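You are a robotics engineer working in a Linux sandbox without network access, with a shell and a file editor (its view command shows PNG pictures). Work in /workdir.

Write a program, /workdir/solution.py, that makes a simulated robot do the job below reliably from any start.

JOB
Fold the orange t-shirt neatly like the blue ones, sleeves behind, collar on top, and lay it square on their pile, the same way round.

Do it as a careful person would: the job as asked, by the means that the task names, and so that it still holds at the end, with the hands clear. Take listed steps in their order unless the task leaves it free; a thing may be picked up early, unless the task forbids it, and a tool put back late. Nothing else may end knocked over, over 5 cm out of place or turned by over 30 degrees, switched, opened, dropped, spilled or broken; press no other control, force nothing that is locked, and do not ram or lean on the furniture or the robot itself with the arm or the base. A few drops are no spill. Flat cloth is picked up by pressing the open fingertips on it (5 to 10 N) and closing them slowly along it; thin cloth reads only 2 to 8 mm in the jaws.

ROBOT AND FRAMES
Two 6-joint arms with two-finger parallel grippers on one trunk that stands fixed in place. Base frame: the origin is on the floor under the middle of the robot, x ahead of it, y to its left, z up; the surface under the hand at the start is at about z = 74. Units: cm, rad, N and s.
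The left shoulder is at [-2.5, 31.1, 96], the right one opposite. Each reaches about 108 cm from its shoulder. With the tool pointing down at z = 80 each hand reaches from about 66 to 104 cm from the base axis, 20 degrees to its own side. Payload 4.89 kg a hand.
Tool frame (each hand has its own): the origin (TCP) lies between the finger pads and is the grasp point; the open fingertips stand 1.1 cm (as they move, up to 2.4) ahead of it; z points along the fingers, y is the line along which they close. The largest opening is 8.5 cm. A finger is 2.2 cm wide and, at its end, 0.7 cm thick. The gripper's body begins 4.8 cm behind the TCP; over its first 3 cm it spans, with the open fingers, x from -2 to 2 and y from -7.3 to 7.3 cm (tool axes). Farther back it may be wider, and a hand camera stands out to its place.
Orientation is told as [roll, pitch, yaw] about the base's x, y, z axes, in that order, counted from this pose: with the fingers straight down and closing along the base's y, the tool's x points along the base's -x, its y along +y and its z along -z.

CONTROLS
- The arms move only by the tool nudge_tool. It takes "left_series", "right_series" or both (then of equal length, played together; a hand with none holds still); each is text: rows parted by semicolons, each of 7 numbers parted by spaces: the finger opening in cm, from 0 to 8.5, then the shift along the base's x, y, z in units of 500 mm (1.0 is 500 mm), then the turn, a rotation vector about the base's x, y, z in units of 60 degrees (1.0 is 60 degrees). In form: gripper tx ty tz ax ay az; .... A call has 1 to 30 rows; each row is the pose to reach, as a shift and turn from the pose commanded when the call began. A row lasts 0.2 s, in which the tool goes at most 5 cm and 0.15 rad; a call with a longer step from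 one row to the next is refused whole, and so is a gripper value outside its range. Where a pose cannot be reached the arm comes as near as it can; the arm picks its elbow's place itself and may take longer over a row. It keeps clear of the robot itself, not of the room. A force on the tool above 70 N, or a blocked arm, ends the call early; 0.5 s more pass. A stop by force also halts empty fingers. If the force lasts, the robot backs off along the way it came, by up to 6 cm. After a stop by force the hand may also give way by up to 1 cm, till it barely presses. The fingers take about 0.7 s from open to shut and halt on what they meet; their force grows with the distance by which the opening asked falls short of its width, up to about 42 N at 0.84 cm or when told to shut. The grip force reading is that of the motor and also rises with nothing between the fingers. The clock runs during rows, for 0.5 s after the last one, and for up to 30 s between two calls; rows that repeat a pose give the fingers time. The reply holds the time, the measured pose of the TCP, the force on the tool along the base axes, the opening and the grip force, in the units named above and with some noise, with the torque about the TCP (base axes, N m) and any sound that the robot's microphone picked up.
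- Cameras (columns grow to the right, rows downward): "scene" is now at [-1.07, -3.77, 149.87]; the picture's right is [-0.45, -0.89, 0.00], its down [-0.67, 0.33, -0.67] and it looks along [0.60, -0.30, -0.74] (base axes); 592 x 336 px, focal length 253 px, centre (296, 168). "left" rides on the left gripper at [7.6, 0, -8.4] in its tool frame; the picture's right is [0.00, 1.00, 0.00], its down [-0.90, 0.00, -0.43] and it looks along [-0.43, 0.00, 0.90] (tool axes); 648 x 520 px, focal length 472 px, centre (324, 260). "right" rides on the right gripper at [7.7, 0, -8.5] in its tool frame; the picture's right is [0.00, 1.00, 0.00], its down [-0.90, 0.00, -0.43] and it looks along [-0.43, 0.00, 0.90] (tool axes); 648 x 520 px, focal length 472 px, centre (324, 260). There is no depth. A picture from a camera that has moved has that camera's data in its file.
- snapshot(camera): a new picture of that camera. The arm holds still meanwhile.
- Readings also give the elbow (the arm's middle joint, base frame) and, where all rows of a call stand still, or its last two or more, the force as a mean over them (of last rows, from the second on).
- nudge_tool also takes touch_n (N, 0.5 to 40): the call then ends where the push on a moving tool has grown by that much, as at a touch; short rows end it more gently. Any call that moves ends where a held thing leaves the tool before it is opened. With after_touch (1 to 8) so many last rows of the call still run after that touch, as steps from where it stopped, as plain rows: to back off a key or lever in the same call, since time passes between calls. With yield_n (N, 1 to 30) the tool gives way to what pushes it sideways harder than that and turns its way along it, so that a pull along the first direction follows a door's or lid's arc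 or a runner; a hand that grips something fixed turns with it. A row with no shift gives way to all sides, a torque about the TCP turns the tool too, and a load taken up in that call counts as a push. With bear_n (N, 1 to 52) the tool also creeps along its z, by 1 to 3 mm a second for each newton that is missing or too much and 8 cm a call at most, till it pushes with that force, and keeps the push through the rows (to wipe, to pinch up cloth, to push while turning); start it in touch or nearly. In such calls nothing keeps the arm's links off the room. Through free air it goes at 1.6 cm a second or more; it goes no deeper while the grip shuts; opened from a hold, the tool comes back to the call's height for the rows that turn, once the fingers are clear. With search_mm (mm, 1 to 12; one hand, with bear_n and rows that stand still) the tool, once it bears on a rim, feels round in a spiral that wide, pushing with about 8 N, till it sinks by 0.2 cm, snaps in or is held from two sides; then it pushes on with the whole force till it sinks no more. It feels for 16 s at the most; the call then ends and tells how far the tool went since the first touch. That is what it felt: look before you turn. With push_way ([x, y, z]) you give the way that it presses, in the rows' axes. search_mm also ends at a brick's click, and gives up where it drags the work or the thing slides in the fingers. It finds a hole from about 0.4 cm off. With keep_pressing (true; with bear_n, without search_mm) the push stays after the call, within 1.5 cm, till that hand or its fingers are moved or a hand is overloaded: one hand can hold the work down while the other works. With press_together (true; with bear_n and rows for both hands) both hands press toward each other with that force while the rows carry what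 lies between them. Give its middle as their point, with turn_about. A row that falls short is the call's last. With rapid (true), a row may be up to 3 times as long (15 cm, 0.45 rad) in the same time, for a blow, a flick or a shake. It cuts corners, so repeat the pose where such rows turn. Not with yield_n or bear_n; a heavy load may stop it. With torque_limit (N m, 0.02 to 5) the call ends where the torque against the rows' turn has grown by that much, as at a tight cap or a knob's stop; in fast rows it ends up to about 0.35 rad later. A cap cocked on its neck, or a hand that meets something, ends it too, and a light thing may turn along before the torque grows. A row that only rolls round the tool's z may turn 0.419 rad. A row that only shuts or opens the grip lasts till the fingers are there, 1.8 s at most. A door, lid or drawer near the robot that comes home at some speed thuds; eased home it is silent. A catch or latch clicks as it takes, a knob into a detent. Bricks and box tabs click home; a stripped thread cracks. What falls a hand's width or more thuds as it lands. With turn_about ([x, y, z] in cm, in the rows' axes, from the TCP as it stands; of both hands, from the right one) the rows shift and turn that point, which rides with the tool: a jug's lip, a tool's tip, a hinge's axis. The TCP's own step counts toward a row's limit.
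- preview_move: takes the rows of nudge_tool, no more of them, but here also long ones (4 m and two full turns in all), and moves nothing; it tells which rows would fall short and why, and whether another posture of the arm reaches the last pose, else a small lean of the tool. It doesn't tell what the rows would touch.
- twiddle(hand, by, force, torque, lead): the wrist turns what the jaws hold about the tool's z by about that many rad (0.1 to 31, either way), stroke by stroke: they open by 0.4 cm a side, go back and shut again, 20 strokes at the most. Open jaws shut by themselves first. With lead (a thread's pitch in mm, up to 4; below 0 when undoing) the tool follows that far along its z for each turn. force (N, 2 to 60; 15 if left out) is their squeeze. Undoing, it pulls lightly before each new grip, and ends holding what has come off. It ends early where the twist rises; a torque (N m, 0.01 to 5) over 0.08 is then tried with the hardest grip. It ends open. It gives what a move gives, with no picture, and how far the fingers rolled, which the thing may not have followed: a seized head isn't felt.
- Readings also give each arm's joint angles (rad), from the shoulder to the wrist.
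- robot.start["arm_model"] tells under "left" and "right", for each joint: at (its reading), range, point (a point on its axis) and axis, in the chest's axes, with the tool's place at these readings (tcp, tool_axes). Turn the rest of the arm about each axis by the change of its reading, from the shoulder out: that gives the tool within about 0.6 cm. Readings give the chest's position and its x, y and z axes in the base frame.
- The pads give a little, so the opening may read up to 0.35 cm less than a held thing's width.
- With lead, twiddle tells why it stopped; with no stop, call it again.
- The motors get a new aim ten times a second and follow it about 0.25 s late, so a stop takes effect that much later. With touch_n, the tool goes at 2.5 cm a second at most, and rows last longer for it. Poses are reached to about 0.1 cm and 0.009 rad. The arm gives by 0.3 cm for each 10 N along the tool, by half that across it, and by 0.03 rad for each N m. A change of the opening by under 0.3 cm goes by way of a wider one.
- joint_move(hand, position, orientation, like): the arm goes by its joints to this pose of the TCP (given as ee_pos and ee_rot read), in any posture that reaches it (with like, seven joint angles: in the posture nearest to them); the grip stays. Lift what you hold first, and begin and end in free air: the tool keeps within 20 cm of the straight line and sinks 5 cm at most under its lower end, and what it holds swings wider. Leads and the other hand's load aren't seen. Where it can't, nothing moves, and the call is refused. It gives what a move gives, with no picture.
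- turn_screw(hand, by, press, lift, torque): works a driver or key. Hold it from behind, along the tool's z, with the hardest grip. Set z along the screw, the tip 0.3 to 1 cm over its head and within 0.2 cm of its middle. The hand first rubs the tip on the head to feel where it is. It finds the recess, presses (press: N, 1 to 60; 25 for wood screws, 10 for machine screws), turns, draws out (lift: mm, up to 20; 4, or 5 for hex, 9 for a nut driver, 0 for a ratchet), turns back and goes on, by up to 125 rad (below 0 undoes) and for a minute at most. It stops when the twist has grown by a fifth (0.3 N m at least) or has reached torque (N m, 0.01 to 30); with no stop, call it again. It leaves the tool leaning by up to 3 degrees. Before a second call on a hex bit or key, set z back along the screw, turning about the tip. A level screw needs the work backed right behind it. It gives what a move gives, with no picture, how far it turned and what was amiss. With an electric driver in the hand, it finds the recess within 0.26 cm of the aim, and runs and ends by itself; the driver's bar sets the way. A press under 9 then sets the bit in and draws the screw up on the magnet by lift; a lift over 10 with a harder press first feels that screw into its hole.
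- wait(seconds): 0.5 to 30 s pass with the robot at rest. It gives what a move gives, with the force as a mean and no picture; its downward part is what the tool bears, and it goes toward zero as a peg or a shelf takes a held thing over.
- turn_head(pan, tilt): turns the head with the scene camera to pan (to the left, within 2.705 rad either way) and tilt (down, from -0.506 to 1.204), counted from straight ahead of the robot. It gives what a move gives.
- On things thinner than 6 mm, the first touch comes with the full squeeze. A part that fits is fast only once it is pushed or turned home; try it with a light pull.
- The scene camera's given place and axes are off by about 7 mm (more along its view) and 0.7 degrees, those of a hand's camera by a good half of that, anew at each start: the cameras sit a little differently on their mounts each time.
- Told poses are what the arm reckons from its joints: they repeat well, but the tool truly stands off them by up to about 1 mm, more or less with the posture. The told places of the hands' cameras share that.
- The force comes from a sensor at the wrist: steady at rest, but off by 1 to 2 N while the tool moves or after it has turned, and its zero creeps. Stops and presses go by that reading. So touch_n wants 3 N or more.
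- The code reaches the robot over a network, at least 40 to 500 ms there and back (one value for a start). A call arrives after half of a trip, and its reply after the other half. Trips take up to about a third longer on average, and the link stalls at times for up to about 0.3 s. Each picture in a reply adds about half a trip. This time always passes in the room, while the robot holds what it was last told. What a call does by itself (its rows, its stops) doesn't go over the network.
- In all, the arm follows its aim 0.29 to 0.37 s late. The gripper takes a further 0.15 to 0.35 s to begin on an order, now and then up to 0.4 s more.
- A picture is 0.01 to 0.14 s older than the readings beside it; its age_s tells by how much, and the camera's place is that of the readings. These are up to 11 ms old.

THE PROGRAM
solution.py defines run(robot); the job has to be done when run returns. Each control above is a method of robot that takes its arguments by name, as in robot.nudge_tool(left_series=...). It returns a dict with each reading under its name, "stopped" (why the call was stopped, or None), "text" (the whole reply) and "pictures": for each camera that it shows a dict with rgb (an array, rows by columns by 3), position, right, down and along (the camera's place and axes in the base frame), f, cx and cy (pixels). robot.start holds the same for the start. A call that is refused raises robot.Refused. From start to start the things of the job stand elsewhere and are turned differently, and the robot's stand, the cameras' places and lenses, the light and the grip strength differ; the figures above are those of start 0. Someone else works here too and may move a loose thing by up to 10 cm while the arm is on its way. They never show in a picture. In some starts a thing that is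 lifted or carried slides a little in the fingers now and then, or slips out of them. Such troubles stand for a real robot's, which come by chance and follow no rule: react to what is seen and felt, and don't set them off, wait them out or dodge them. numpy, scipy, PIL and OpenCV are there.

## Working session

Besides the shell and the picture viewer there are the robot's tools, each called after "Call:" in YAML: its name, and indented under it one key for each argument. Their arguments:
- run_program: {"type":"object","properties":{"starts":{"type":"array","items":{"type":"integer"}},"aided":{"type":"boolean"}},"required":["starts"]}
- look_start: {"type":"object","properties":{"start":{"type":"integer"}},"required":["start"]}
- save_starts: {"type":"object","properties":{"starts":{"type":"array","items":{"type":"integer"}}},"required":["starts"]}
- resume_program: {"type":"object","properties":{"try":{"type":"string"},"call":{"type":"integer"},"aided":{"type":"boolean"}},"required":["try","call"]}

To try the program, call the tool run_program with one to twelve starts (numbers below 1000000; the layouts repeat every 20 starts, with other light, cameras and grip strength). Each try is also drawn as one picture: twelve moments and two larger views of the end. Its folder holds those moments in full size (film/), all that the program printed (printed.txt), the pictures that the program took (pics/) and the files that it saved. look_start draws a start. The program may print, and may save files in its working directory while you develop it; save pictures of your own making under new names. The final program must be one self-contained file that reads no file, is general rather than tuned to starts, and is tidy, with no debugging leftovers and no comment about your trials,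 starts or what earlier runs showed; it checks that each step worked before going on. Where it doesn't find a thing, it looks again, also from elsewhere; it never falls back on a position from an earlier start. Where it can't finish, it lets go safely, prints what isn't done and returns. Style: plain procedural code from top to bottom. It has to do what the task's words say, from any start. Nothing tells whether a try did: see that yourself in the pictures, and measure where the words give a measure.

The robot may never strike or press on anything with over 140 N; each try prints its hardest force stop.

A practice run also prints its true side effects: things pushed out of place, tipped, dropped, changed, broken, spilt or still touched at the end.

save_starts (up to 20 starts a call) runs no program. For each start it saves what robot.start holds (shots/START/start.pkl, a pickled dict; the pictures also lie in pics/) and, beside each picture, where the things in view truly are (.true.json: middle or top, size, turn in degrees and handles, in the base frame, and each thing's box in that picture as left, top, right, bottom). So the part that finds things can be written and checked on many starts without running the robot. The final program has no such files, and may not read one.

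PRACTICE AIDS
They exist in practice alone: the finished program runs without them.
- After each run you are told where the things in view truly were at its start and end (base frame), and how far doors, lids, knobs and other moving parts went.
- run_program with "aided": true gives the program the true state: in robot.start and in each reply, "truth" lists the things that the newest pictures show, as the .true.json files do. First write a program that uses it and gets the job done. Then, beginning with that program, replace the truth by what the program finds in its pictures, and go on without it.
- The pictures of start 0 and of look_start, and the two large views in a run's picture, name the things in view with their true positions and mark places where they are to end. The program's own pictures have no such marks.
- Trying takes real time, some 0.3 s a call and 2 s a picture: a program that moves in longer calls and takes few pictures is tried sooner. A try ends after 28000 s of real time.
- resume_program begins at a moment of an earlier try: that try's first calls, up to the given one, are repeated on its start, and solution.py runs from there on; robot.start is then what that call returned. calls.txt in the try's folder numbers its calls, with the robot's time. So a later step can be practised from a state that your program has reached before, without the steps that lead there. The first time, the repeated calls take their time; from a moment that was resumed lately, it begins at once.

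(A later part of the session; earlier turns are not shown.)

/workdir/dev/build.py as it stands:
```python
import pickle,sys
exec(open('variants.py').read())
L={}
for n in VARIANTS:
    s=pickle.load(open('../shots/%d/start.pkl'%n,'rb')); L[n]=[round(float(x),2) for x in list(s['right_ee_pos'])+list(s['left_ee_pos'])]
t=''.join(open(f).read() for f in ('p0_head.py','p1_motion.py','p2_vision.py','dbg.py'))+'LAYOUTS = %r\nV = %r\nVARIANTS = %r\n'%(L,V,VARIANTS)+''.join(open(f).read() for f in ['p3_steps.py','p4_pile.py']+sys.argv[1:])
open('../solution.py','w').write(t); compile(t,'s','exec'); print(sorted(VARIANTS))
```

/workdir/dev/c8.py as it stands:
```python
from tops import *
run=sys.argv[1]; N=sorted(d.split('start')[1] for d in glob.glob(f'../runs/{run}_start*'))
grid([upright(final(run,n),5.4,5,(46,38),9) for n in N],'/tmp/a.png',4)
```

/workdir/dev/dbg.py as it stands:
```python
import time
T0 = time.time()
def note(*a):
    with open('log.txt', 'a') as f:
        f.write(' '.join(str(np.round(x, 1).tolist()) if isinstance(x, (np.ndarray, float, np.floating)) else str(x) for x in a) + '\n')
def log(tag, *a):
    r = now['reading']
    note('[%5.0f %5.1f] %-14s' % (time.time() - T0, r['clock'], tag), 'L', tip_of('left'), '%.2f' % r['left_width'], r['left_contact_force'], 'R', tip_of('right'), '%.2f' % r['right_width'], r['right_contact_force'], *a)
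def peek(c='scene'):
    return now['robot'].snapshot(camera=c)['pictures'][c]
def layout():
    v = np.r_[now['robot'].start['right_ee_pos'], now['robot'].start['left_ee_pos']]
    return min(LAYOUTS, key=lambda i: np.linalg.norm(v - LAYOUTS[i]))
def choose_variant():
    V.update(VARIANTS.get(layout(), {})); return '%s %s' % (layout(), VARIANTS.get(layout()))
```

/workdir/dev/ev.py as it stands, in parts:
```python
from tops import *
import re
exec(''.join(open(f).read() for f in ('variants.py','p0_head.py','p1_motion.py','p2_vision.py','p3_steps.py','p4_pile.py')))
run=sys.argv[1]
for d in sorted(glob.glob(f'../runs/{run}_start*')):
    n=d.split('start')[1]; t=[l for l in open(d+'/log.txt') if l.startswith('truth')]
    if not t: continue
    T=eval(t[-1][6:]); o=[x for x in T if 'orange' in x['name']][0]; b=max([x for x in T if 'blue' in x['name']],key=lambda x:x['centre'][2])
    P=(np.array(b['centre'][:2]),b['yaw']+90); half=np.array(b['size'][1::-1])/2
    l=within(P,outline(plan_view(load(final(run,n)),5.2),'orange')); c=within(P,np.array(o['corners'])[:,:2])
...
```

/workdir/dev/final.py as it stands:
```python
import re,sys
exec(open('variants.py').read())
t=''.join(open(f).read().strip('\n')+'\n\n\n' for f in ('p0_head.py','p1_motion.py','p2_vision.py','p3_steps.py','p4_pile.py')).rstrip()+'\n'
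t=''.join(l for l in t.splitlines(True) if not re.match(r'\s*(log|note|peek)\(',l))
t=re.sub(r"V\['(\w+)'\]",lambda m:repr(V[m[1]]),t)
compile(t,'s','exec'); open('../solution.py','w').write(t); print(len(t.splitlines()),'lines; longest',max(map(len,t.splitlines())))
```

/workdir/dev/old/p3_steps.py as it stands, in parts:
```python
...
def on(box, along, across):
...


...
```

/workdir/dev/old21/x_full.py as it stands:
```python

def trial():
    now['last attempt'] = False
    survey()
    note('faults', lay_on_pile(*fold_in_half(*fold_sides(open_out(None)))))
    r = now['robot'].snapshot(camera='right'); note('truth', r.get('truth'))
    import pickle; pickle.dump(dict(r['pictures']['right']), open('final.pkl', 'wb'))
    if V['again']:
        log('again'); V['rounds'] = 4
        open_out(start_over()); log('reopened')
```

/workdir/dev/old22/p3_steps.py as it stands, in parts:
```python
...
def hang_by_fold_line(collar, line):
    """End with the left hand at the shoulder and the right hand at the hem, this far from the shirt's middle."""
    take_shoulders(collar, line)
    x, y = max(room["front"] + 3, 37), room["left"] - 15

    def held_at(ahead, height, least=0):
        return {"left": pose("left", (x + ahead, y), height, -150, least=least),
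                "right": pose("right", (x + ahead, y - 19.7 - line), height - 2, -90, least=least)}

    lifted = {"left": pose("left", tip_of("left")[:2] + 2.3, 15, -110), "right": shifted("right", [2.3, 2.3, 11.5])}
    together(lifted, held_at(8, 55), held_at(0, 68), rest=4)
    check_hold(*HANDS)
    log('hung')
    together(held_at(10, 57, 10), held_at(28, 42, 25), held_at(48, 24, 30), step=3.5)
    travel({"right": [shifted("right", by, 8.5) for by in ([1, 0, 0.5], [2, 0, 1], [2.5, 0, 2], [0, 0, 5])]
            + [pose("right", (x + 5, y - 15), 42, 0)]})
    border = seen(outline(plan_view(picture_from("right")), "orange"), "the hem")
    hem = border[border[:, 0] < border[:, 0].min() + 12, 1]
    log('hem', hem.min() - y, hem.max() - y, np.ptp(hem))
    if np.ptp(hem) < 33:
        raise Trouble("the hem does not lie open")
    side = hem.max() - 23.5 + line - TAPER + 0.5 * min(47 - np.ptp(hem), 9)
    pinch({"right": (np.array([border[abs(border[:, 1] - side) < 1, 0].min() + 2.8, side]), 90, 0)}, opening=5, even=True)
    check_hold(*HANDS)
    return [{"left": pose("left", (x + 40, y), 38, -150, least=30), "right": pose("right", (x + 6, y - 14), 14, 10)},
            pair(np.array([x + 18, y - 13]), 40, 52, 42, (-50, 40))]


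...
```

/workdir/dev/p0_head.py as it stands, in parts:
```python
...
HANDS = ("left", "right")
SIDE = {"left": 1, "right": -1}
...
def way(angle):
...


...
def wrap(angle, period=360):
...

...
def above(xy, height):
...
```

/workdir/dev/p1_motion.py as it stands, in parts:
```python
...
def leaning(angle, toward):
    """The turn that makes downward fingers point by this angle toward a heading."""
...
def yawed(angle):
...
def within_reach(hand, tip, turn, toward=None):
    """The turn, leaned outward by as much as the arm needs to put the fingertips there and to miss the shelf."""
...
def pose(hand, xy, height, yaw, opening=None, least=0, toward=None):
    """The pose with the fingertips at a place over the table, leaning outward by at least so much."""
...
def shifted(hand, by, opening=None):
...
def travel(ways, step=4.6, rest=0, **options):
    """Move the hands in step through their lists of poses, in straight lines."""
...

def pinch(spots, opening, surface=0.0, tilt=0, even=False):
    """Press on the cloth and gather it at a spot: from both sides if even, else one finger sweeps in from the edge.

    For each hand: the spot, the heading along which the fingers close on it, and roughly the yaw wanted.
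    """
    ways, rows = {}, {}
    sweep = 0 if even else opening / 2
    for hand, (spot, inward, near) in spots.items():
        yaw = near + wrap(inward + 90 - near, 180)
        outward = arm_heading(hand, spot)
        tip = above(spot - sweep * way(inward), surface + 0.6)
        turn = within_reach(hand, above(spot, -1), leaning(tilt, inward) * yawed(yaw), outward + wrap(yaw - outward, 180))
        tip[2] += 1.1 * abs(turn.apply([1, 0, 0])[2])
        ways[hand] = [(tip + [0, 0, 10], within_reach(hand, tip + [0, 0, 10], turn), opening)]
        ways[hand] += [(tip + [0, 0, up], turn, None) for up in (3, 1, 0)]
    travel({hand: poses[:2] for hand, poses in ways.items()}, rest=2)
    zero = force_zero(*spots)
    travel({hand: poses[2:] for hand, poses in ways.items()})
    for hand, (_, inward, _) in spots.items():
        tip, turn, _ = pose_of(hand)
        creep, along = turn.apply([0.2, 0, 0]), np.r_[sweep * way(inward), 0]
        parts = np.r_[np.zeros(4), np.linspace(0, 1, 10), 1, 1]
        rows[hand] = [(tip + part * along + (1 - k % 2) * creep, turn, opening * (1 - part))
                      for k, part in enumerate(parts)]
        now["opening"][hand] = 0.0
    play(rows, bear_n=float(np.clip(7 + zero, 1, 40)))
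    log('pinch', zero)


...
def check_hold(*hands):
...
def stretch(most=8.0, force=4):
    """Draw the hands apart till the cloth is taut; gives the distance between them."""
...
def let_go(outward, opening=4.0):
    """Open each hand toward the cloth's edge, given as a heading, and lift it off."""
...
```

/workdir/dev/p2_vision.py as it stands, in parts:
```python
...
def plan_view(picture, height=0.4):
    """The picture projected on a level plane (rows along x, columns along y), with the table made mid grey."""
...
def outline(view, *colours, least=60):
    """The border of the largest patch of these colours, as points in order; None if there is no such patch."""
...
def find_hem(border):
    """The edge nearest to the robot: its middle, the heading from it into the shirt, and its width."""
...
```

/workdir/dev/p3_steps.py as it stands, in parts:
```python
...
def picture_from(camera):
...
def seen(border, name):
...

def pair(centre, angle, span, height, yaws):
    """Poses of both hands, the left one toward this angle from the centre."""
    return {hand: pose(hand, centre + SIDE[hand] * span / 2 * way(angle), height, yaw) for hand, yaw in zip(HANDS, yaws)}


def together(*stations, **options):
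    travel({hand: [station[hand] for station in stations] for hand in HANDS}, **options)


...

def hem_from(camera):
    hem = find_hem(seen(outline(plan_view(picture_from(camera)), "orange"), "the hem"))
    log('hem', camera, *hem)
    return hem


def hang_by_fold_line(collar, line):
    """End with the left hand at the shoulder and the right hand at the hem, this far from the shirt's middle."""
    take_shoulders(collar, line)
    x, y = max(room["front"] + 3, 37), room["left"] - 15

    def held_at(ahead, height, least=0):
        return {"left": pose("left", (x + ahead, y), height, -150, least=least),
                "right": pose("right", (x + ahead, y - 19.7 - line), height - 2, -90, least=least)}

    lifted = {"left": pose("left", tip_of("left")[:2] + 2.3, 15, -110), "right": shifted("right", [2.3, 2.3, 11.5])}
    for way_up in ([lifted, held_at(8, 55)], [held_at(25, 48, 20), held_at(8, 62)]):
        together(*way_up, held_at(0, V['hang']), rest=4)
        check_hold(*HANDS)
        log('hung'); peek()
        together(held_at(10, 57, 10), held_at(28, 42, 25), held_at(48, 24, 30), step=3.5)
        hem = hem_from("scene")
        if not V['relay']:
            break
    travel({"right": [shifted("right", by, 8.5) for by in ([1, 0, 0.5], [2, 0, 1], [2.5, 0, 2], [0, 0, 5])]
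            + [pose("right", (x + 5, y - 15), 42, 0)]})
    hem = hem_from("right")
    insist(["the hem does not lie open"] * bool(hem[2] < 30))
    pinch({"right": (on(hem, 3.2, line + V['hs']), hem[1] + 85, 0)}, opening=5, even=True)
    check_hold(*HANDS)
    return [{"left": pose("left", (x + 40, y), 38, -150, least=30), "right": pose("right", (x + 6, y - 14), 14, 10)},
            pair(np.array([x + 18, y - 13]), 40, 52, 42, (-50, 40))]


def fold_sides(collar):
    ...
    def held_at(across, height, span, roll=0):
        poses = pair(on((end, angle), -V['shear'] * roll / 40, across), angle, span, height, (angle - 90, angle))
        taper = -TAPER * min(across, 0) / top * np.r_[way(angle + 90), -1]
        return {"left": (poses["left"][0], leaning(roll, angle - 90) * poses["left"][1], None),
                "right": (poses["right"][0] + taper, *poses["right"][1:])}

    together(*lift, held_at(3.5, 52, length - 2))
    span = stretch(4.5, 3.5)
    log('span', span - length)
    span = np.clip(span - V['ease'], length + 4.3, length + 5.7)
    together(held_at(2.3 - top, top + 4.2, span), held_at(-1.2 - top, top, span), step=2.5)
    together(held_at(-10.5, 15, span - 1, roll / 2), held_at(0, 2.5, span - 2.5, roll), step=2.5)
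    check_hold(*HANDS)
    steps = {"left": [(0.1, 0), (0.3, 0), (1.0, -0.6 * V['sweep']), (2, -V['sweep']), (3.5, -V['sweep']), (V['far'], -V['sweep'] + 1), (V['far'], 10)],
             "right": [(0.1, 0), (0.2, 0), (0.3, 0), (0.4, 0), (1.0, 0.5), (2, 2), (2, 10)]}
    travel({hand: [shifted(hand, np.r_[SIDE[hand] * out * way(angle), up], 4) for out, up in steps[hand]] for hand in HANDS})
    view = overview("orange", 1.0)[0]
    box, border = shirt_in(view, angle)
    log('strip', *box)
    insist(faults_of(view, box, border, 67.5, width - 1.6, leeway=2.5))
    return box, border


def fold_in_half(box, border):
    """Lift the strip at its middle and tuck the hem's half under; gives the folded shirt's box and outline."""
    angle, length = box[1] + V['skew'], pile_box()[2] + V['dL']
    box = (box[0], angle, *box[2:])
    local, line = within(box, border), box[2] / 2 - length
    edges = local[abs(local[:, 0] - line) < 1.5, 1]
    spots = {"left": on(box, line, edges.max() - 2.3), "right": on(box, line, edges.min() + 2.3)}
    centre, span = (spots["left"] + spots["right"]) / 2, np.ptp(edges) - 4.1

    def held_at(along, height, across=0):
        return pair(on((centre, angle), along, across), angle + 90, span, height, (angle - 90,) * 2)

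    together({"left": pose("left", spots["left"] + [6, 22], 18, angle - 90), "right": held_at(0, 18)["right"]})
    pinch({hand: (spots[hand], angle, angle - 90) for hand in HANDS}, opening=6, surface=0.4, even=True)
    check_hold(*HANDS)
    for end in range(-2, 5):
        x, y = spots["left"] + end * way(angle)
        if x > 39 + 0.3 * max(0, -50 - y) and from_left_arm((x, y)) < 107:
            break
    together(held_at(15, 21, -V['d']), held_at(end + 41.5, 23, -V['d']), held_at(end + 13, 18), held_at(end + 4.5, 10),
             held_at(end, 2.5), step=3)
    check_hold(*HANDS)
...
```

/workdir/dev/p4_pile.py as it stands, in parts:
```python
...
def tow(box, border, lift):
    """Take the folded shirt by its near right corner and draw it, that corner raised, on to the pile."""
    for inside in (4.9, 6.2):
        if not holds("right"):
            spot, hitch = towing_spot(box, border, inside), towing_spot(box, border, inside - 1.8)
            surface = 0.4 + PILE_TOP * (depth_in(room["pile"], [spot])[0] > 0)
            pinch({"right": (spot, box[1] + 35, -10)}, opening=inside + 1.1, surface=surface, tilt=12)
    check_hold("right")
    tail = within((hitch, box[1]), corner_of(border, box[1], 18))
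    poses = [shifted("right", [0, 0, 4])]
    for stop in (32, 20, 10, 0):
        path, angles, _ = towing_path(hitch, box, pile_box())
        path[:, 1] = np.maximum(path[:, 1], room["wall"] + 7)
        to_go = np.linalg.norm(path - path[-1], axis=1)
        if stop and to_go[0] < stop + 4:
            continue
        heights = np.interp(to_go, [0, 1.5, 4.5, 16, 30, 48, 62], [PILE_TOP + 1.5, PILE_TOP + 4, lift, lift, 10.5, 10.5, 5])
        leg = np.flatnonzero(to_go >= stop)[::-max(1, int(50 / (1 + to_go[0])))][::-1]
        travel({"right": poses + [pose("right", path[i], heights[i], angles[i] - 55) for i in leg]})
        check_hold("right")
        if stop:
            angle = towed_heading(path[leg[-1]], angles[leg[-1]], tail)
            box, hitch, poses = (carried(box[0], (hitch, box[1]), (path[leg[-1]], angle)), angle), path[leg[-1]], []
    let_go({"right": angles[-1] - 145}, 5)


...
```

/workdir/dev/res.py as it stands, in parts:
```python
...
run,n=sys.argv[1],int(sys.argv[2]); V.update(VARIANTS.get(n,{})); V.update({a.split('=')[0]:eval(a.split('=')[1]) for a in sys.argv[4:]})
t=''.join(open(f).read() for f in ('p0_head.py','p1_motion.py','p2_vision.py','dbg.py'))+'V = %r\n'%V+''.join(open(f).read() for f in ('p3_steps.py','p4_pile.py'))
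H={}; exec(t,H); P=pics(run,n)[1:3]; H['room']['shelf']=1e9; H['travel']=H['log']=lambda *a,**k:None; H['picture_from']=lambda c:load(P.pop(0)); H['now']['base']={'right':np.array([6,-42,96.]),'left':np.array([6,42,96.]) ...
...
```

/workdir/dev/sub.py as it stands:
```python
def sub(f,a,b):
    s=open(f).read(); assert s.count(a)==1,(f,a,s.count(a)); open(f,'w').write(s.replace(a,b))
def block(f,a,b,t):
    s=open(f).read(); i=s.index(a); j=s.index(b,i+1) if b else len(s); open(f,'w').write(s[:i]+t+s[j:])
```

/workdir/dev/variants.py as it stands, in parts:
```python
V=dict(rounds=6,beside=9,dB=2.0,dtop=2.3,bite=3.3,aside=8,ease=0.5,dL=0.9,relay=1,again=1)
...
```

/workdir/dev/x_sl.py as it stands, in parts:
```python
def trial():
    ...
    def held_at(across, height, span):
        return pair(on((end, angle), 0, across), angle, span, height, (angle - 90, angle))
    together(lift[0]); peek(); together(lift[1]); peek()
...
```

```bash
cd /workdir/dev; mkdir -p old23; cp p?_*.py variants.py old23/; cat > /tmp/e.py <<'E'
from sub import *
f='p1_motion.py'
sub(f,'def pinch(spots, opening, surface=0.0, tilt=0, even=False):','def pinch(spots, opening, surface=0.0, even=False, lean=(0, 0)):')
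sub(f,'''and roughly the yaw wanted.
''','''and roughly the yaw wanted.
    The lean, an angle and a heading, is the right hand's.
''')
sub(f,'''        turn = within_reach(hand, above(spot, -1), leaning(tilt, inward) * yawed(yaw), outward + wrap(yaw - outward, 180))
''','''        turn = leaning(*lean) * yawed(yaw) if hand == "right" else yawed(yaw)
        turn = within_reach(hand, above(spot, -1), turn, outward + wrap(yaw - outward, 180))
''')
f='p4_pile.py'
sub(f,'surface=surface, tilt=12)','surface=surface, lean=(12, box[1] + 35))')
f='p3_steps.py'
block(f,'def pair(','def together(','''def pair(centre, angle, span, height, yaws, lean=0):
    """Poses of both hands, the left one toward this angle from the centre and the right one leaning toward it."""
    left, right = (centre + SIDE[hand] * span / 2 * way(angle) for hand in HANDS)
    tip, turn = above(right, height), leaning(lean, angle) * yawed(yaws[1])
    return {"left": pose("left", left, height, yaws[0]), "right": (tip, within_reach("right", tip, turn), None)}


''')
block(f,'def hem_from(','def hang_by_fold_line(','')
block(f,'    for way_up in (','    travel({"right": [shifted("right", by, 8.5)','''    together(lifted, held_at(8, 55), held_at(0, 68), rest=4)
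    check_hold(*HANDS)
    log('hung'); peek()
    together(held_at(10, 57, 10), held_at(28, 42, 25), held_at(48, 24, 30), step=3.5)
''')
sub(f,'''    hem = hem_from("right")
''','''    hem = find_hem(seen(outline(plan_view(picture_from("right")), "orange"), "the hem"))
    log('hem', *hem)
''')
sub(f,"on(hem, 3.2, line + V['hs'])","on(hem, 3.2, line)")
sub(f,"on((end, angle), -V['shear'] * roll / 40, across)","on((end, angle), 0, across)")
sub(f,'''length + 4.3, length + 5.7)
''','''length + 4.3, length + 5.7)
    # A snap throws off a sleeve that has come to lie over the fold line.
    together(held_at(3.5, 52, span - 12), rest=1)
    together(held_at(3.5, 52, span - 0.7), step=14, rest=4, rapid=True)
    check_hold(*HANDS)
    log('snapped'); peek()
''')
sub(f,"(1.0, -0.6 * V['sweep']), (2, -V['sweep']), (3.5, -V['sweep']), (V['far'], -V['sweep'] + 1), (V['far'], 10)]","(1.0, -0.6), (2, -1), (3.5, -1), (4.5, 0), (4.5, 10)]")
sub(f,'''np.ptp(edges) - 4.1
''','''np.ptp(edges) - 4.1
    # On a narrow strip the right hand leans, to keep its wrist off the left arm.
    lean = np.clip(2.5 * (22 - span), 0, 10)
''')
sub(f,"height, (angle - 90,) * 2)","height, (angle - 90,) * 2, lean)")
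sub(f,"for hand in HANDS}, opening=6, surface=0.4, even=True)","for hand in HANDS}, opening=6, surface=0.4, even=True,\n          lean=(lean, angle + 90))")
E
python3 /tmp/e.py; grep -n "def put_down" -A18 old21/p3_steps.py; grep -E "\] (span|snap)" ../runs/024*/log.txt ../runs/023*/log.txt ../runs/021*/log.txt| cut -c1-190
```

```text
149:def put_down():
150-    """Lay whatever is held in the free middle of the table and raise the hands; gives the way to its free end."""
151-    holding = [hand for hand in HANDS if holds(hand)][-1:]
152-    openings = {hand: None if hand in holding else 6.0 for hand in HANDS}
153-    travel({hand: [shifted(hand, [0, 0, 0.5], openings[hand])] for hand in HANDS}, rest=4)
154-    travel({hand: [shifted(hand, [0, 0, max(0, TABLE + 20 - tip_of(hand)[2])])] for hand in HANDS})
155-    if not holding:
156-        return None
157-    hand, front, left = holding[0], room["front"], room["left"]
158-    first, last = np.array([min(front + 43, 70), left - 14]), np.array([max(front + 13, 42), left - 36])
159-    yaw = -15 - 45 * SIDE[hand]
160-    travel({"left": [parked()]} if hand == "right" else {"right": [pose("right", (38, left - 78), 50, 0)]})
161-    travel({hand: [pose(hand, last + [6, 0], 50, yaw, least=30), pose(hand, first, 70, yaw, least=45),
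162-                   pose(hand, last, 36, yaw), pose(hand, last, 7, yaw)]})
163-    let_go({hand: 90 * SIDE[hand]}, 6)
164-    log('put down')
165-    return heading(first - last)
166-
167-
../runs/024_start52/log.txt:[  792 113.3] span           L [65.9, -4.1, 126.0] 0.20 [-1.8, -1.3, -0.8] R [30.0, -59.5, 126.0] 0.28 [0.4, 1.1, -1.5] 6.9
../runs/024_start52/log.txt:[  818 116.4] snap           L [65.7, -4.4, 126.0] 0.20 [-0.9, -1.0, -0.6] R [30.1, -59.2, 126.0] 0.28 [0.8, 0.8, -0.7]
../runs/024_start52/log.txt:[  840 119.5] snap           L [65.7, -4.4, 126.0] 0.20 [-1.0, -0.5, -0.3] R [30.1, -59.2, 125.9] 0.28 [0.2, 0.3, -1.1]
../runs/024_start52/log.txt:[  864 122.5] snap           L [65.7, -4.4, 126.0] 0.20 [-1.1, -0.6, -0.2] R [30.1, -59.3, 125.9] 0.28 [0.5, 0.7, -1.2]
../runs/023_start40/log.txt:[ 2518 111.5] span           L [66.5, -4.0, 126.0] 0.33 [-1.9, -2.0, -0.7] R [30.8, -56.6, 125.7] 0.48 [1.3, 2.0, 0.1] 4.4
../runs/023_start42/log.txt:[ 2363 112.0] span           L [66.5, -3.7, 126.0] 0.24 [-0.9, -1.3, -0.5] R [34.2, -61.7, 125.8] 0.27 [0.9, 1.3, -0.7] 7.1
../runs/023_start45/log.txt:[ 2509 121.6] span           L [75.3, 8.9, 126.0] 0.25 [-1.0, -1.8, -0.3] R [35.2, -42.3, 125.6] 0.29 [2.2, 2.3, -0.4] 5.8
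../runs/023_start48/log.txt:[ 2289 107.9] span           L [70.5, 6.7, 126.0] 0.26 [-2.4, -2.9, -0.4] R [30.0, -44.9, 125.7] 0.35 [1.4, 2.7, -0.2] 6.4
../runs/023_start52/log.txt:[ 2243 111.2] span           L [66.0, -4.1, 126.0] 0.20 [-1.6, -1.1, -0.5] R [29.8, -59.6, 125.7] 0.28 [0.8, 1.5, -0.7] 7.0
../runs/023_start53/log.txt:[ 2512 120.7] span           L [69.8, 1.6, 126.0] 0.28 [-1.3, -2.6, 0.2] R [41.4, -53.9, 125.7] 0.32 [1.7, 2.2, -1.1] 3.3
../runs/023_start54/log.txt:[ 2376 120.2] span           L [65.8, -3.5, 126.0] 0.29 [-1.7, -2.6, -0.6] R [35.2, -60.6, 125.7] 0.36 [1.3, 2.5, -0.5] 5.7
../runs/023_start55/log.txt:[ 2363 111.8] span           L [63.2, -7.7, 126.0] 0.20 [-1.8, -3.3, -0.3] R [34.0, -67.1, 125.7] 0.53 [1.2, 2.1, -0.3] 7.1
../runs/023_start56/log.txt:[ 2357 116.6] span           L [70.8, 2.0, 126.0] 0.31 [-2.0, -3.0, -0.6] R [32.0, -47.5, 125.7] 0.31 [2.1, 3.0, -0.1] 3.6
../runs/023_start57/log.txt:[ 2481 125.5] span           L [70.9, 3.7, 126.0] 0.30 [-1.6, -2.1, -0.5] R [31.5, -46.6, 125.7] 0.30 [1.3, 1.8, -0.7] 4.7
../runs/023_start58/log.txt:[ 2400 109.7] span           L [67.2, -3.4, 126.0] 0.24 [-0.6, -2.1, -1.1] R [30.8, -55.0, 125.7] 0.35 [1.3, 1.9, -1.2] 3.8
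../runs/023_start59/log.txt:[ 2440 113.8] span           L [66.1, -3.6, 125.9] 0.39 [-0.5, -3.0, 0.1] R [39.9, -61.9, 125.5] 0.44 [1.4, 2.6, -1.4] 4.6
../runs/021_start40/log.txt:[ 1452 104.5] span           L [67.0, -3.3, 126.0] 0.24 [-1.0, -1.5, -0.9] R [30.2, -57.3, 125.7] 0.45 [1.0, 1.3, -0.4] 6.1
../runs/021_start44/log.txt:[ 1427 105.1] span           L [70.3, 6.7, 126.0] 0.35 [-1.9, -2.4, -1.2] R [30.2, -44.4, 125.7] 0.45 [1.5, 2.3, -0.7] 5.7
../runs/021_start45/log.txt:[ 1442 107.9] span           L [75.4, 9.0, 126.0] 0.29 [-1.3, -1.9, -0.8] R [35.0, -42.5, 125.7] 0.40 [1.7, 2.4, -1.4] 6.2
../runs/021_start46/log.txt:[ 1408 105.1] span           L [69.4, 1.0, 126.0] 0.30 [-1.7, -1.5, -1.0] R [34.7, -54.1, 125.7] 0.42 [2.0, 3.2, -0.4] 5.9
../runs/021_start48/log.txt:[ 1353  98.1] span           L [70.4, 6.5, 125.9] 0.32 [-1.8, -2.0, -0.3] R [30.1, -44.8, 125.7] 0.48 [1.6, 2.0, -1.1] 6.0
../runs/021_start50/log.txt:[ 1414  97.3] span           L [67.6, -2.6, 125.9] 0.24 [-1.7, -2.0, -0.3] R [30.0, -56.1, 125.7] 0.45 [1.8, 2.6, -0.4] 6.2
../runs/021_start51/log.txt:[ 1582  97.1] span           L [62.4, -9.1, 125.9] 0.34 [-1.4, -2.0, -1.0] R [30.7, -63.5, 125.7] 0.34 [2.1, 1.8, -0.8] 3.8
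../runs/021_start54/log.txt:[ 1398 105.4] span           L [65.9, -3.2, 126.0] 0.21 [-0.9, -2.9, -0.7] R [35.1, -60.9, 125.7] 0.36 [1.0, 1.6, -0.3] 6.3
../runs/021_start55/log.txt:[ 1392  99.8] span           L [62.9, -8.1, 126.0] 0.20 [-1.5, -3.1, -0.6] R [34.1, -66.7, 125.7] 0.41 [0.8, 2.5, -0.8] 6.2
../runs/021_start57/log.txt:[ 1545 116.0] span           L [70.8, 3.3, 125.8] 0.23 [-1.4, -2.2, -0.6] R [31.7, -46.4, 125.7] 0.61 [1.7, 3.3, -0.5] 4.0
../runs/021_start59/log.txt:[ 1472 108.1] span           L [66.6, -2.8, 126.0] 0.23 [-2.1, -1.9, -0.4] R [39.7, -62.8, 125.7] 0.32 [0.9, 2.4, -0.7] 6.5Traceback (most recent call last):
  File "/tmp/e.py", line 1, in <module>
    from sub import *
ModuleNotFoundError: No module named 'sub'
```

```bash
cd /workdir/dev; cat >> /tmp/e.py <<'E'
block(f,'    span = stretch(4.5, 3.5)','    together(held_at(2.3 - top','''    taut = max(stretch(4.5, 3.5), length + 4.8)
    log('span', taut - length); peek()
    # A snap throws off a sleeve that has come to lie over the fold line.
    together(held_at(3.5, 52, taut - 12), rest=1)
    together(held_at(3.5, 52, taut - 0.7), step=14, rest=4, rapid=True)
    check_hold(*HANDS)
    log('snapped'); peek()
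    span = min(taut - V['ease'], length + 5.7)
''')
block(f,'    first, last = np.array([min(front + 43','    yaw = -15','''    first, last = np.array([min(front + 43, 70), left - 12]), np.array([max(front + 14, 42), left - 38])
''')
block(f,'    travel({hand: [pose(hand, last + [3, 0]','    let_go({hand: 90 * SIDE','''    travel({hand: [pose(hand, last + [6, 0], 50, yaw, least=30), pose(hand, first, 70, yaw, least=45),
                   pose(hand, (first + 2 * last) / 3, 34, yaw), pose(hand, last, 16, yaw), pose(hand, last, 7, yaw)]})
''')
E
PYTHONPATH=. python3 /tmp/e.py; cat > variants.py <<'E'
V=dict(rounds=6,beside=9,dB=2.0,dtop=2.5,bite=3.3,aside=9,ease=0.5,dL=0.9,again=0,skew=2.5,d=1.8)
VARIANTS={}
E
python3 final.py; python3 m2.py 0 12 13 14 15 16 17 18 19 2>&1 | tail -30
```

```text
999 lines; longest 126
0 The shirt lies folded on the pile.
12 The shirt lies folded on the pile.
13 The shirt lies folded on the pile.
14 The shirt lies folded on the pile.
15 The shirt lies folded on the pile.
16 The shirt lies folded on the pile.
17 The shirt lies folded on the pile.
18 The shirt lies folded on the pile.
19 The shirt lies folded on the pile.
```

```bash
cd /workdir/dev; cp ../solution.py final_027.py; sed -i 's/    V.update(VARIANTS.get(layout(), {})); return/    if not LAYOUTS: return ""\n    V.update(VARIANTS.get(layout(), {})); return/' dbg.py; python3 build.py x_full.py
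```

```text
[]
```

Call:
run_program:
  starts: [72,73,74,75,76,77,78,79,62,65,52,54]
  aided: true

```text
start 72: the program ran to its end; ended at 213 s after 85 calls; force stops 0; side effects: none; picture: runs/027_start72/film.png
truly, at the start (base frame, cm): orange t-shirt middle [55.7, -36.8, 78.4], its own corners (two of the hem, then the upper outer ends) [[46.3, -35.6, 74.4], [57.1, -35.2, 74.2], [45.1, -47.7, 75.2], [50.3, -29.5, 74.1]], the middle of its top edge [65.8, -42.3, 74.4], 12% lying open; green rag middle [67.7, 2.6, 76.1], its own corners [[68.2, 8.7, 74.2], [59.5, 5.1, 74.2], [75.1, 4.7, 76.4], [77.9, 3.9, 74.1]], 24% lying open
truly, at the end (base frame, cm): orange t-shirt middle [50.5, -90.4, 79.2], its own corners (two of the hem, then the upper outer ends) [[61.8, -88.2, 78.8], [62.1, -95.2, 78.6], [56.0, -88.2, 78.9], [57.5, -96.5, 80.1]], the middle of its top edge [70.3, -89.6, 78.1], 29% lying open; rusty roadside barrier middle [65.5, 31.3, 75.2], turned -86.0 degrees; folded blue t-shirt middle [52.6, -89.6, 76.9], turned -87.0 degrees
The shirt lies folded on the pile.

start 73: the program ran to its end; ended at 217 s after 85 calls; force stops 0; side effects: none; picture: runs/027_start73/film.png
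truly, at the start (base frame, cm): orange t-shirt middle [61.6, -23.8, 78.4], its own corners (two of the hem, then the upper outer ends) [[52.6, -20.9, 74.4], [63.4, -22.4, 74.2], [49.2, -32.5, 75.2], [57.6, -15.6, 74.1]], the middle of its top edge [70.6, -31.1, 74.4], 12% lying open; green rag middle [77.7, 7.6, 76.1], its own corners [[78.1, 13.7, 74.2], [69.5, 10.1, 74.2], [85.1, 9.7, 76.4], [87.9, 8.9, 74.1]], 24% lying open; folded blue t-shirt middle [61.3, -76.5, 76.9], turned -93.0 degrees
truly, at the end (base frame, cm): orange t-shirt middle [58.1, -76.7, 79.2], its own corners (two of the hem, then the upper outer ends) [[71.4, -75.6, 78.9], [69.7, -83.4, 79.4], [65.3, -74.7, 78.9], [64.3, -82.1, 79.6]], the middle of its top edge [76.0, -79.7, 78.1], 28% lying open; folded blue t-shirt middle [59.9, -76.4, 76.9], turned -95.0 degrees
The shirt lies folded on the pile.

start 74: the program ran to its end; ended at 237 s after 85 calls; force stops 0; side effects: none; picture: runs/027_start74/film.png
truly, at the start (base frame, cm): orange t-shirt middle [60.5, -29.4, 78.4], its own corners (two of the hem, then the upper outer ends) [[51.1, -28.8, 74.4], [61.9, -27.7, 74.2], [50.6, -40.9, 75.2], [54.7, -22.4, 74.1]], the middle of its top edge [71.0, -34.3, 74.4], 12% lying open; green rag middle [72.7, 2.6, 76.1], its own corners [[73.2, 8.7, 74.2], [64.5, 5.1, 74.2], [80.1, 4.7, 76.4], [82.9, 3.9, 74.1]], 24% lying open
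truly, at the end (base frame, cm): orange t-shirt middle [53.6, -83.0, 79.3], its own corners (two of the hem, then the upper outer ends) [[65.3, -77.0, 79.0], [66.3, -84.2, 78.8], [60.5, -80.6, 79.8], [60.2, -87.3, 80.4]], the middle of its top edge [73.1, -83.2, 78.2], 29% lying open; folded blue t-shirt middle [56.1, -83.4, 76.9], turned -85.0 degrees
The shirt lies folded on the pile.

start 75: the program ran to its end; ended at 224 s after 85 calls; force stops 0; side effects: none; picture: runs/027_start75/film.png
truly, at the start (base frame, cm): orange t-shirt middle [58.3, -43.0, 78.4], its own corners (two of the hem, then the upper outer ends) [[48.9, -41.9, 74.4], [59.7, -41.3, 74.2], [47.8, -54.0, 75.2], [52.7, -35.8, 74.1]], the middle of its top edge [68.5, -48.4, 74.4], 12% lying open
truly, at the end (base frame, cm): orange t-shirt middle [54.7, -89.9, 79.1], its own corners (two of the hem, then the upper outer ends) [[67.0, -87.4, 78.6], [68.9, -96.4, 79.2], [60.8, -87.4, 78.9], [62.1, -95.1, 79.4]], the middle of its top edge [72.5, -95.0, 78.1], 29% lying open; folded blue t-shirt middle [56.4, -89.7, 76.9], turned -96.0 degrees
The shirt lies folded on the pile.

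start 76: the program ran to its end; ended at 203 s after 85 calls; force stops 0; side effects: none; picture: runs/027_start76/film.png
truly, at the start (base frame, cm): orange t-shirt middle [47.7, -31.2, 78.4], its own corners (two of the hem, then the upper outer ends) [[38.2, -31.6, 74.4], [48.8, -29.3, 74.2], [39.1, -43.7, 75.2], [41.1, -24.9, 74.1]], the middle of its top edge [58.6, -34.9, 74.4], 12% lying open; green rag middle [62.7, 7.6, 76.1], its own corners [[63.1, 13.7, 74.2], [54.5, 10.1, 74.2], [70.1, 9.7, 76.4], [72.9, 8.9, 74.1]], 24% lying open; folded blue t-shirt middle [46.3, -84.4, 76.9], turned -96.0 degrees
truly, at the end (base frame, cm): orange t-shirt middle [43.7, -83.1, 79.2], its own corners (two of the hem, then the upper outer ends) [[57.4, -75.6, 78.3], [55.1, -88.5, 78.8], [49.4, -82.7, 79.3], [49.2, -88.4, 79.3]], the middle of its top edge [63.0, -84.1, 78.1], 30% lying open; rusty roadside barrier middle [60.5, 36.3, 75.2], turned -86.0 degrees; green rag middle [62.7, 7.6, 76.1], its own corners [[63.2, 13.7, 74.1], [54.5, 10.1, 74.2], [71.6, 8.8, 76.3], [73.0, 9.6, 74.1]], 25% lying open; folded blue t-shirt middle [45.4, -84.0, 76.9], turned -97.0 degrees
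The shirt lies folded on the pile.

start 77: the program ran to its end; ended at 223 s after 85 calls; force stops 0; side effects: none; picture: runs/027_start77/film.png
truly, at the start (base frame, cm): orange t-shirt middle [47.4, -27.0, 78.4], its own corners (two of the hem, then the upper outer ends) [[38.0, -26.1, 74.4], [48.8, -25.3, 74.2], [37.2, -38.2, 75.2], [41.7, -19.9, 74.1]], the middle of its top edge [57.7, -32.2, 74.4], 12% lying open; green rag middle [62.7, 7.6, 76.1], its own corners [[63.1, 13.7, 74.2], [54.5, 10.1, 74.2], [70.1, 9.7, 76.4], [72.9, 8.9, 74.1]], 24% lying open; folded blue t-shirt middle [48.5, -79.7, 76.9], turned -99.0 degrees; folded blue t-shirt middle [50.1, -79.7, 74.9], turned -101.0 degrees
truly, at the end (base frame, cm): orange t-shirt middle [46.5, -79.2, 79.3], its own corners (two of the hem, then the upper outer ends) [[62.2, -74.7, 78.6], [58.3, -79.7, 79.5], [55.4, -76.9, 79.1], [48.9, -85.2, 80.1]], the middle of its top edge [64.3, -84.9, 78.1], 28% lying open; rusty roadside barrier middle [60.5, 36.3, 75.2], turned -86.0 degrees; green rag middle [62.7, 7.6, 76.0], its own corners [[63.1, 13.8, 74.2], [54.5, 10.1, 74.2], [71.8, 8.7, 76.1], [72.9, 9.6, 74.1]], 25% lying open; folded blue t-shirt middle [47.6, -79.5, 76.9], turned -102.0 degrees
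The shirt lies folded on the pile.

start 78: the program ran to its end; ended at 228 s after 85 calls; force stops 0; side effects: none; picture: runs/027_start78/film.png
truly, at the start (base frame, cm): orange t-shirt middle [51.5, -38.5, 78.4], its own corners (two of the hem, then the upper outer ends) [[42.0, -38.0, 74.4], [52.8, -36.7, 74.2], [41.8, -50.2, 75.2], [45.4, -31.6, 74.1]], the middle of its top edge [62.0, -43.1, 74.4], 12% lying open; folded blue t-shirt middle [48.9, -83.5, 76.9], turned -84.0 degrees; folded blue t-shirt middle [50.3, -82.3, 74.9], turned -86.0 degrees; green rag middle [62.7, 2.6, 76.1], its own corners [[63.2, 8.6, 74.2], [54.5, 5.1, 74.2], [70.2, 4.7, 76.4], [72.9, 3.8, 74.1]], 24% lying open
truly, at the end (base frame, cm): orange t-shirt middle [46.9, -83.8, 79.1], its own corners (two of the hem, then the upper outer ends) [[56.5, -80.6, 78.8], [58.2, -90.2, 78.6], [54.5, -82.7, 78.4], [58.7, -87.7, 78.6]], the middle of its top edge [67.0, -85.1, 77.8], 30% lying open; rusty roadside barrier middle [60.5, 31.3, 75.2], turned -86.0 degrees; folded blue t-shirt middle [47.8, -83.3, 76.9], turned -86.0 degrees; green rag middle [63.3, 3.3, 76.0], its own corners [[62.8, 10.9, 74.2], [54.6, 5.1, 74.2], [71.7, 5.5, 76.4], [73.0, 4.4, 74.1]], 25% lying open
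The shirt lies folded on the pile.

start 79: the program ran to its end; ended at 218 s after 85 calls; force stops 0; side effects: none; picture: runs/027_start79/film.png
truly, at the start (base frame, cm): orange t-shirt middle [60.7, -33.5, 78.4], its own corners (two of the hem, then the upper outer ends) [[51.4, -31.8, 74.4], [62.3, -31.9, 74.2], [49.6, -43.8, 75.2], [55.7, -25.9, 74.1]], the middle of its top edge [70.6, -39.5, 74.4], 12% lying open; green rag middle [77.7, 2.6, 76.1], its own corners [[78.2, 8.7, 74.2], [69.5, 5.1, 74.2], [85.1, 4.7, 76.4], [87.9, 3.9, 74.1]], 24% lying open
truly, at the end (base frame, cm): orange t-shirt middle [58.7, -80.4, 79.2], its own corners (two of the hem, then the upper outer ends) [[69.8, -76.5, 78.9], [72.7, -81.9, 78.7], [65.1, -76.2, 79.6], [66.3, -84.3, 80.2]], the middle of its top edge [78.3, -80.3, 78.1], 30% lying open; folded blue t-shirt middle [60.2, -80.7, 76.9], turned -80.0 degrees
The shirt lies folded on the pile.

start 62: the program ran to its end; ended at 226 s after 85 calls; force stops 0; side effects: none; picture: runs/027_start62/film.png
truly, at the start (base frame, cm): orange t-shirt middle [59.8, -34.7, 78.4], its own corners (two of the hem, then the upper outer ends) [[50.4, -35.8, 74.5], [60.9, -32.8, 74.2], [52.1, -47.8, 75.2], [52.8, -28.9, 74.1]], the middle of its top edge [71.0, -37.7, 74.4], 12% lying open; green rag middle [72.7, 2.6, 76.1], its own corners [[73.2, 8.7, 74.2], [64.5, 5.1, 74.2], [80.1, 4.7, 76.4], [82.9, 3.9, 74.1]], 24% lying open; folded blue t-shirt middle [58.2, -85.6, 76.9], turned -94.0 degrees; folded blue t-shirt middle [59.8, -85.8, 74.9], turned -96.0 degrees
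truly, at the end (base frame, cm): orange t-shirt middle [55.7, -85.4, 79.2], its own corners (two of the hem, then the upper outer ends) [[68.2, -81.9, 78.6], [69.1, -88.3, 78.9], [61.9, -81.4, 79.5], [62.3, -91.9, 79.3]], the middle of its top edge [74.4, -88.1, 78.1], 29% lying open; folded blue t-shirt middle [57.7, -85.1, 76.9], turned -93.0 degrees
The shirt lies folded on the pile.

start 65: the program ran to its end; ended at 215 s after 85 calls; force stops 0; side effects: none; picture: runs/027_start65/film.png
truly, at the start (base frame, cm): orange t-shirt middle [54.7, -27.7, 78.4], its own corners (two of the hem, then the upper outer ends) [[45.3, -27.3, 74.4], [56.0, -26.0, 74.2], [45.0, -39.4, 75.2], [48.7, -20.9, 74.1]], the middle of its top edge [65.3, -32.4, 74.4], 12% lying open; green rag middle [67.7, 12.6, 76.1], its own corners [[68.1, 18.7, 74.2], [59.5, 15.1, 74.2], [75.1, 14.7, 76.4], [77.9, 13.9, 74.1]], 24% lying open; folded blue t-shirt middle [53.6, -69.4, 76.9], turned -100.0 degrees; folded blue t-shirt middle [55.1, -69.2, 74.9], turned -102.0 degrees
truly, at the end (base frame, cm): orange t-shirt middle [51.2, -67.7, 79.1], its own corners (two of the hem, then the upper outer ends) [[64.1, -64.7, 78.6], [64.0, -69.2, 79.5], [56.9, -67.7, 78.4], [58.9, -71.5, 79.9]], the middle of its top edge [68.7, -72.1, 78.1], 30% lying open; folded blue t-shirt middle [52.8, -68.5, 76.9], turned -101.0 degrees; green rag middle [68.6, 12.6, 76.0], its own corners [[67.3, 19.3, 74.2], [57.9, 15.3, 75.1], [77.9, 14.8, 76.6], [78.2, 14.9, 74.1]], 26% lying open
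The shirt lies folded on the pile.

start 52: the program ran to its end; ended at 219 s after 85 calls; force stops 0; side effects: none; picture: runs/027_start52/film.png
truly, at the start (base frame, cm): orange t-shirt middle [55.7, -36.8, 78.4], its own corners (two of the hem, then the upper outer ends) [[46.3, -35.6, 74.4], [57.1, -35.2, 74.2], [45.1, -47.7, 75.2], [50.3, -29.5, 74.1]], the middle of its top edge [65.8, -42.3, 74.4], 12% lying open; green rag middle [67.7, 2.6, 76.1], its own corners [[68.2, 8.7, 74.2], [59.5, 5.1, 74.2], [75.1, 4.7, 76.4], [77.9, 3.9, 74.1]], 24% lying open
truly, at the end (base frame, cm): orange t-shirt middle [50.7, -90.8, 79.1], its own corners (two of the hem, then the upper outer ends) [[61.2, -88.2, 78.7], [62.8, -96.5, 78.8], [57.8, -84.3, 78.8], [58.5, -98.7, 79.6]], the middle of its top edge [71.2, -92.6, 78.1], 30% lying open; rusty roadside barrier middle [65.5, 31.3, 75.2], turned -86.0 degrees; folded blue t-shirt middle [52.3, -89.9, 76.9], turned -88.0 degrees
The shirt lies folded on the pile.

start 54: the program ran to its end; ended at 230 s after 85 calls; force stops 0; side effects: none; picture: runs/027_start54/film.png
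truly, at the start (base frame, cm): orange t-shirt middle [60.5, -29.4, 78.4], its own corners (two of the hem, then the upper outer ends) [[51.1, -28.8, 74.4], [61.9, -27.7, 74.2], [50.6, -40.9, 75.2], [54.7, -22.4, 74.1]], the middle of its top edge [71.0, -34.3, 74.4], 12% lying open; green rag middle [72.7, 2.6, 76.1], its own corners [[73.2, 8.7, 74.2], [64.5, 5.1, 74.2], [80.1, 4.7, 76.4], [82.9, 3.9, 74.1]], 24% lying open; folded blue t-shirt middle [56.5, -83.9, 76.9], turned -85.0 degrees; folded blue t-shirt middle [58.0, -82.8, 74.9], turned -87.0 degrees
truly, at the end (base frame, cm): orange t-shirt middle [54.4, -85.6, 79.2], its own corners (two of the hem, then the upper outer ends) [[65.0, -84.1, 78.3], [63.3, -90.3, 78.8], [60.6, -84.3, 78.9], [61.5, -90.5, 79.6]], the middle of its top edge [75.6, -85.6, 78.1], 32% lying open; folded blue t-shirt middle [55.4, -83.3, 76.9], turned -88.0 degrees
The shirt lies folded on the pile.
```

```bash
cd /workdir/dev; cp final_027.py ../solution.py; python3 sh.py 027; python3 ev.py 027; python3 c8.py 027; grep -H -E "faults|trouble" ../runs/027*/log.txt | grep -v "faults \[\]" | cut -c1-200
```

```text
 52  55.3  69.0  66.4  24.7   0.9   2.5   0.1   3.0   1.9 | 54.2  37.9  36.1  26.4  -2.4   2.1  -0.1  -4.8   4.3 |  0.8  38.8  36.9  27.6   3.5   5.8   4.0  -3.3   3.1
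 54  59.6  70.0  66.2  26.2 -17.6  -3.4  -1.6   5.4   4.9 | 64.0  38.5  37.2  29.4   3.0   0.6  -0.7   0.5   0.5 | -1.8  39.8  38.1  29.1   4.2   5.6   2.1  -4.7   4.4
 62  60.4  68.3  66.3  25.1   0.1   3.9   2.8   2.3   1.4 | 61.5  35.2  33.7  26.7  -1.8   2.0   0.4  -1.5   1.2 | -0.4  36.2  34.4  27.7   3.5   6.4   4.5   1.3  -0.4
 65  50.3  69.9  66.8  25.8  -7.2   2.9  -1.8   3.2   2.0 | 49.7  34.7  33.0  29.3  -3.0   0.9  -1.0   1.7  -1.7 | -9.2  35.2  33.6  30.3   1.7   3.7   2.0   2.3  -2.3
 72  53.2  68.7  67.2  25.9   0.2   1.8   2.5   5.1   3.3 | 57.1  36.7  34.9  27.5   1.8   1.9   3.8  -1.2   1.6 |  1.4  37.6  35.4  27.8   4.8   5.9   4.5  -1.2   1.5
 73  60.3  69.2  66.1  26.1  -0.3   1.8  -2.5   1.7   2.9 | 65.0  35.5  33.2  27.6   2.8   3.7   2.6  -0.5   0.9 | -6.5  36.3  33.8  27.9   5.2   6.6   1.2  -1.6   2.9
 74  59.9  67.7  64.7  24.8   0.8   0.2  -2.1   5.7   2.5 | 63.3  34.8  33.5  27.0   1.3   3.4   0.3   0.7  -0.6 |  7.9  36.2  34.6  27.7   4.6   5.8   3.6   2.2  -1.7
 75  65.2  68.6  66.2  25.3   2.0   3.9   2.5   0.3   2.2 | 67.9  34.7  33.0  27.5   0.5   6.4   1.5  -0.8   0.7 | -4.5  36.7  34.3  28.4   4.9   9.8   6.8   0.2   1.1
 76  49.4  68.8  67.1  27.3  -5.4  -0.6  -1.2   3.4   3.6 | 51.6  35.1  33.8  29.2   1.1   0.5   1.4   0.0  -0.0 | -4.7  36.5  34.4  29.1   6.3   6.5   2.5   0.3   0.1
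 77  49.4  70.8  67.4  25.2  -6.0  -5.5  -7.7   4.0   2.6 | 50.5  34.9  32.9  26.9   0.0  -1.1  -3.6  -0.3   0.0 |-11.6  35.8  33.8  27.8   4.3   3.3   1.7   0.9  -1.4
 78  52.8  69.6  66.6  25.6   1.6   1.2  -0.3   3.2   1.6 | 55.0  38.6  36.2  27.9  -0.5   2.2   3.4  -3.5   2.8 |  2.7  39.2  36.7  28.9   5.3   9.0   4.2  -0.9  -0.3
 79  63.9  69.3  67.3  25.7  -1.9   3.1   2.0   3.9   1.4 | 65.9  36.7  34.9  28.1   1.0   4.6   2.8  -0.7   0.5 |  9.1  38.0  36.3  29.5   2.6   7.2   5.2  -0.7  -0.1
     head   len   mid   wid  near print collr  left right | head   len   mid   wid  near print collr  left right | head   len   mid   wid  near print collr  left right
avg  56.6  69.1  66.5  25.6  -2.7   1.0  -0.6   3.4   2.5 | 58.8  36.1  34.4  27.8   0.3   2.3   0.9  -0.9   0.8 | -1.4  37.2  35.2  28.5   4.2   6.3   3.5  -0.5   0.6
sd    5.4   0.8   0.7   0.7   5.4   2.8   2.9   1.5   1.0 |  6.2   1.4   1.4   1.0   1.9   1.9   2.0   1.7   1.5 |  6.0   1.4   1.4   0.9   1.2   1.8   1.6   2.0   2.0
52 far,left,near,right [ 0.8 -0.8  1.1  1.3] | true corners [ 0.3 -1.5 -0.7 -1. ] neck [18.8 -3.4] top 81.4 [28.6, 37.2, 2.0]
54 far,left,near,right [2.5 0.2 1.3 2. ] | true corners [0.2 0.1 0.8 1.4] neck [20.1 -3. ] top 82.1 [28.6, 37.2, 2.0]
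62 far,left,near,right [-0.9  0.3 -0.3 -0.1] | true corners [-2.5 -1.4 -1.4 -1.5] neck [16.8 -2.1] top 81.8 [28.6, 37.2, 2.0]
65 far,left,near,right [-1.6  2.  -0.7  0.7] | true corners [-4.8  0.5 -0.9  0.7] neck [16.3 -0.5] top 81.7 [28.6, 37.2, 2.0]
72 far,left,near,right [ 0.1 -0.6  0.8  0.9] | true corners [-1.8 -1.6 -0.6  0.1] neck [17.7 -0.9] top 81.9 [28.6, 37.2, 2.0]
73 far,left,near,right [-1.2  0.6  0.7  1. ] | true corners [-4.6  0.6 -0.7 -0.6] neck [16.3 -1.9] top 82.0 [28.6, 37.2, 2.0]
74 far,left,near,right [-1.7  1.4  0.1 -0.8] | true corners [-4.1 -0.9 -0.6 -0.7] neck [17.  -1.3] top 82.1 [28.6, 37.2, 2.0]
75 far,left,near,right [-0.6  0.6 -0.2  0.8] | true corners [-1.3 -0.1 -1.3 -0.6] neck [16.6 -3.6] top 81.9 [28.6, 37.2, 2.0]
76 far,left,near,right [-0.8  1.3 -0.5  0.3] | true corners [-3.7  0.3 -0.8 -0.9] neck [17.5  2. ] top 82.4 [28.6, 37.2, 2.0]
77 far,left,near,right [-0.4  0.  -1.1  0.2] | true corners [-4.6  1.  -1.7 -1.4] neck [17.5 -1.8] top 82.0 [28.6, 37.2, 2.0]
78 far,left,near,right [1.5 0.3 0.9 1.7] | true corners [-0.3 -0.5  0.2  0.7] neck [19.  -3.1] top 81.8 [28.6, 37.2, 2.0]
79 far,left,near,right [0.8 1.4 0.1 0.5] | true corners [-1.6  0.8 -1.2  0.1] neck [17.9 -2.7] top 81.6 [28.6, 37.2, 2.0]
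```

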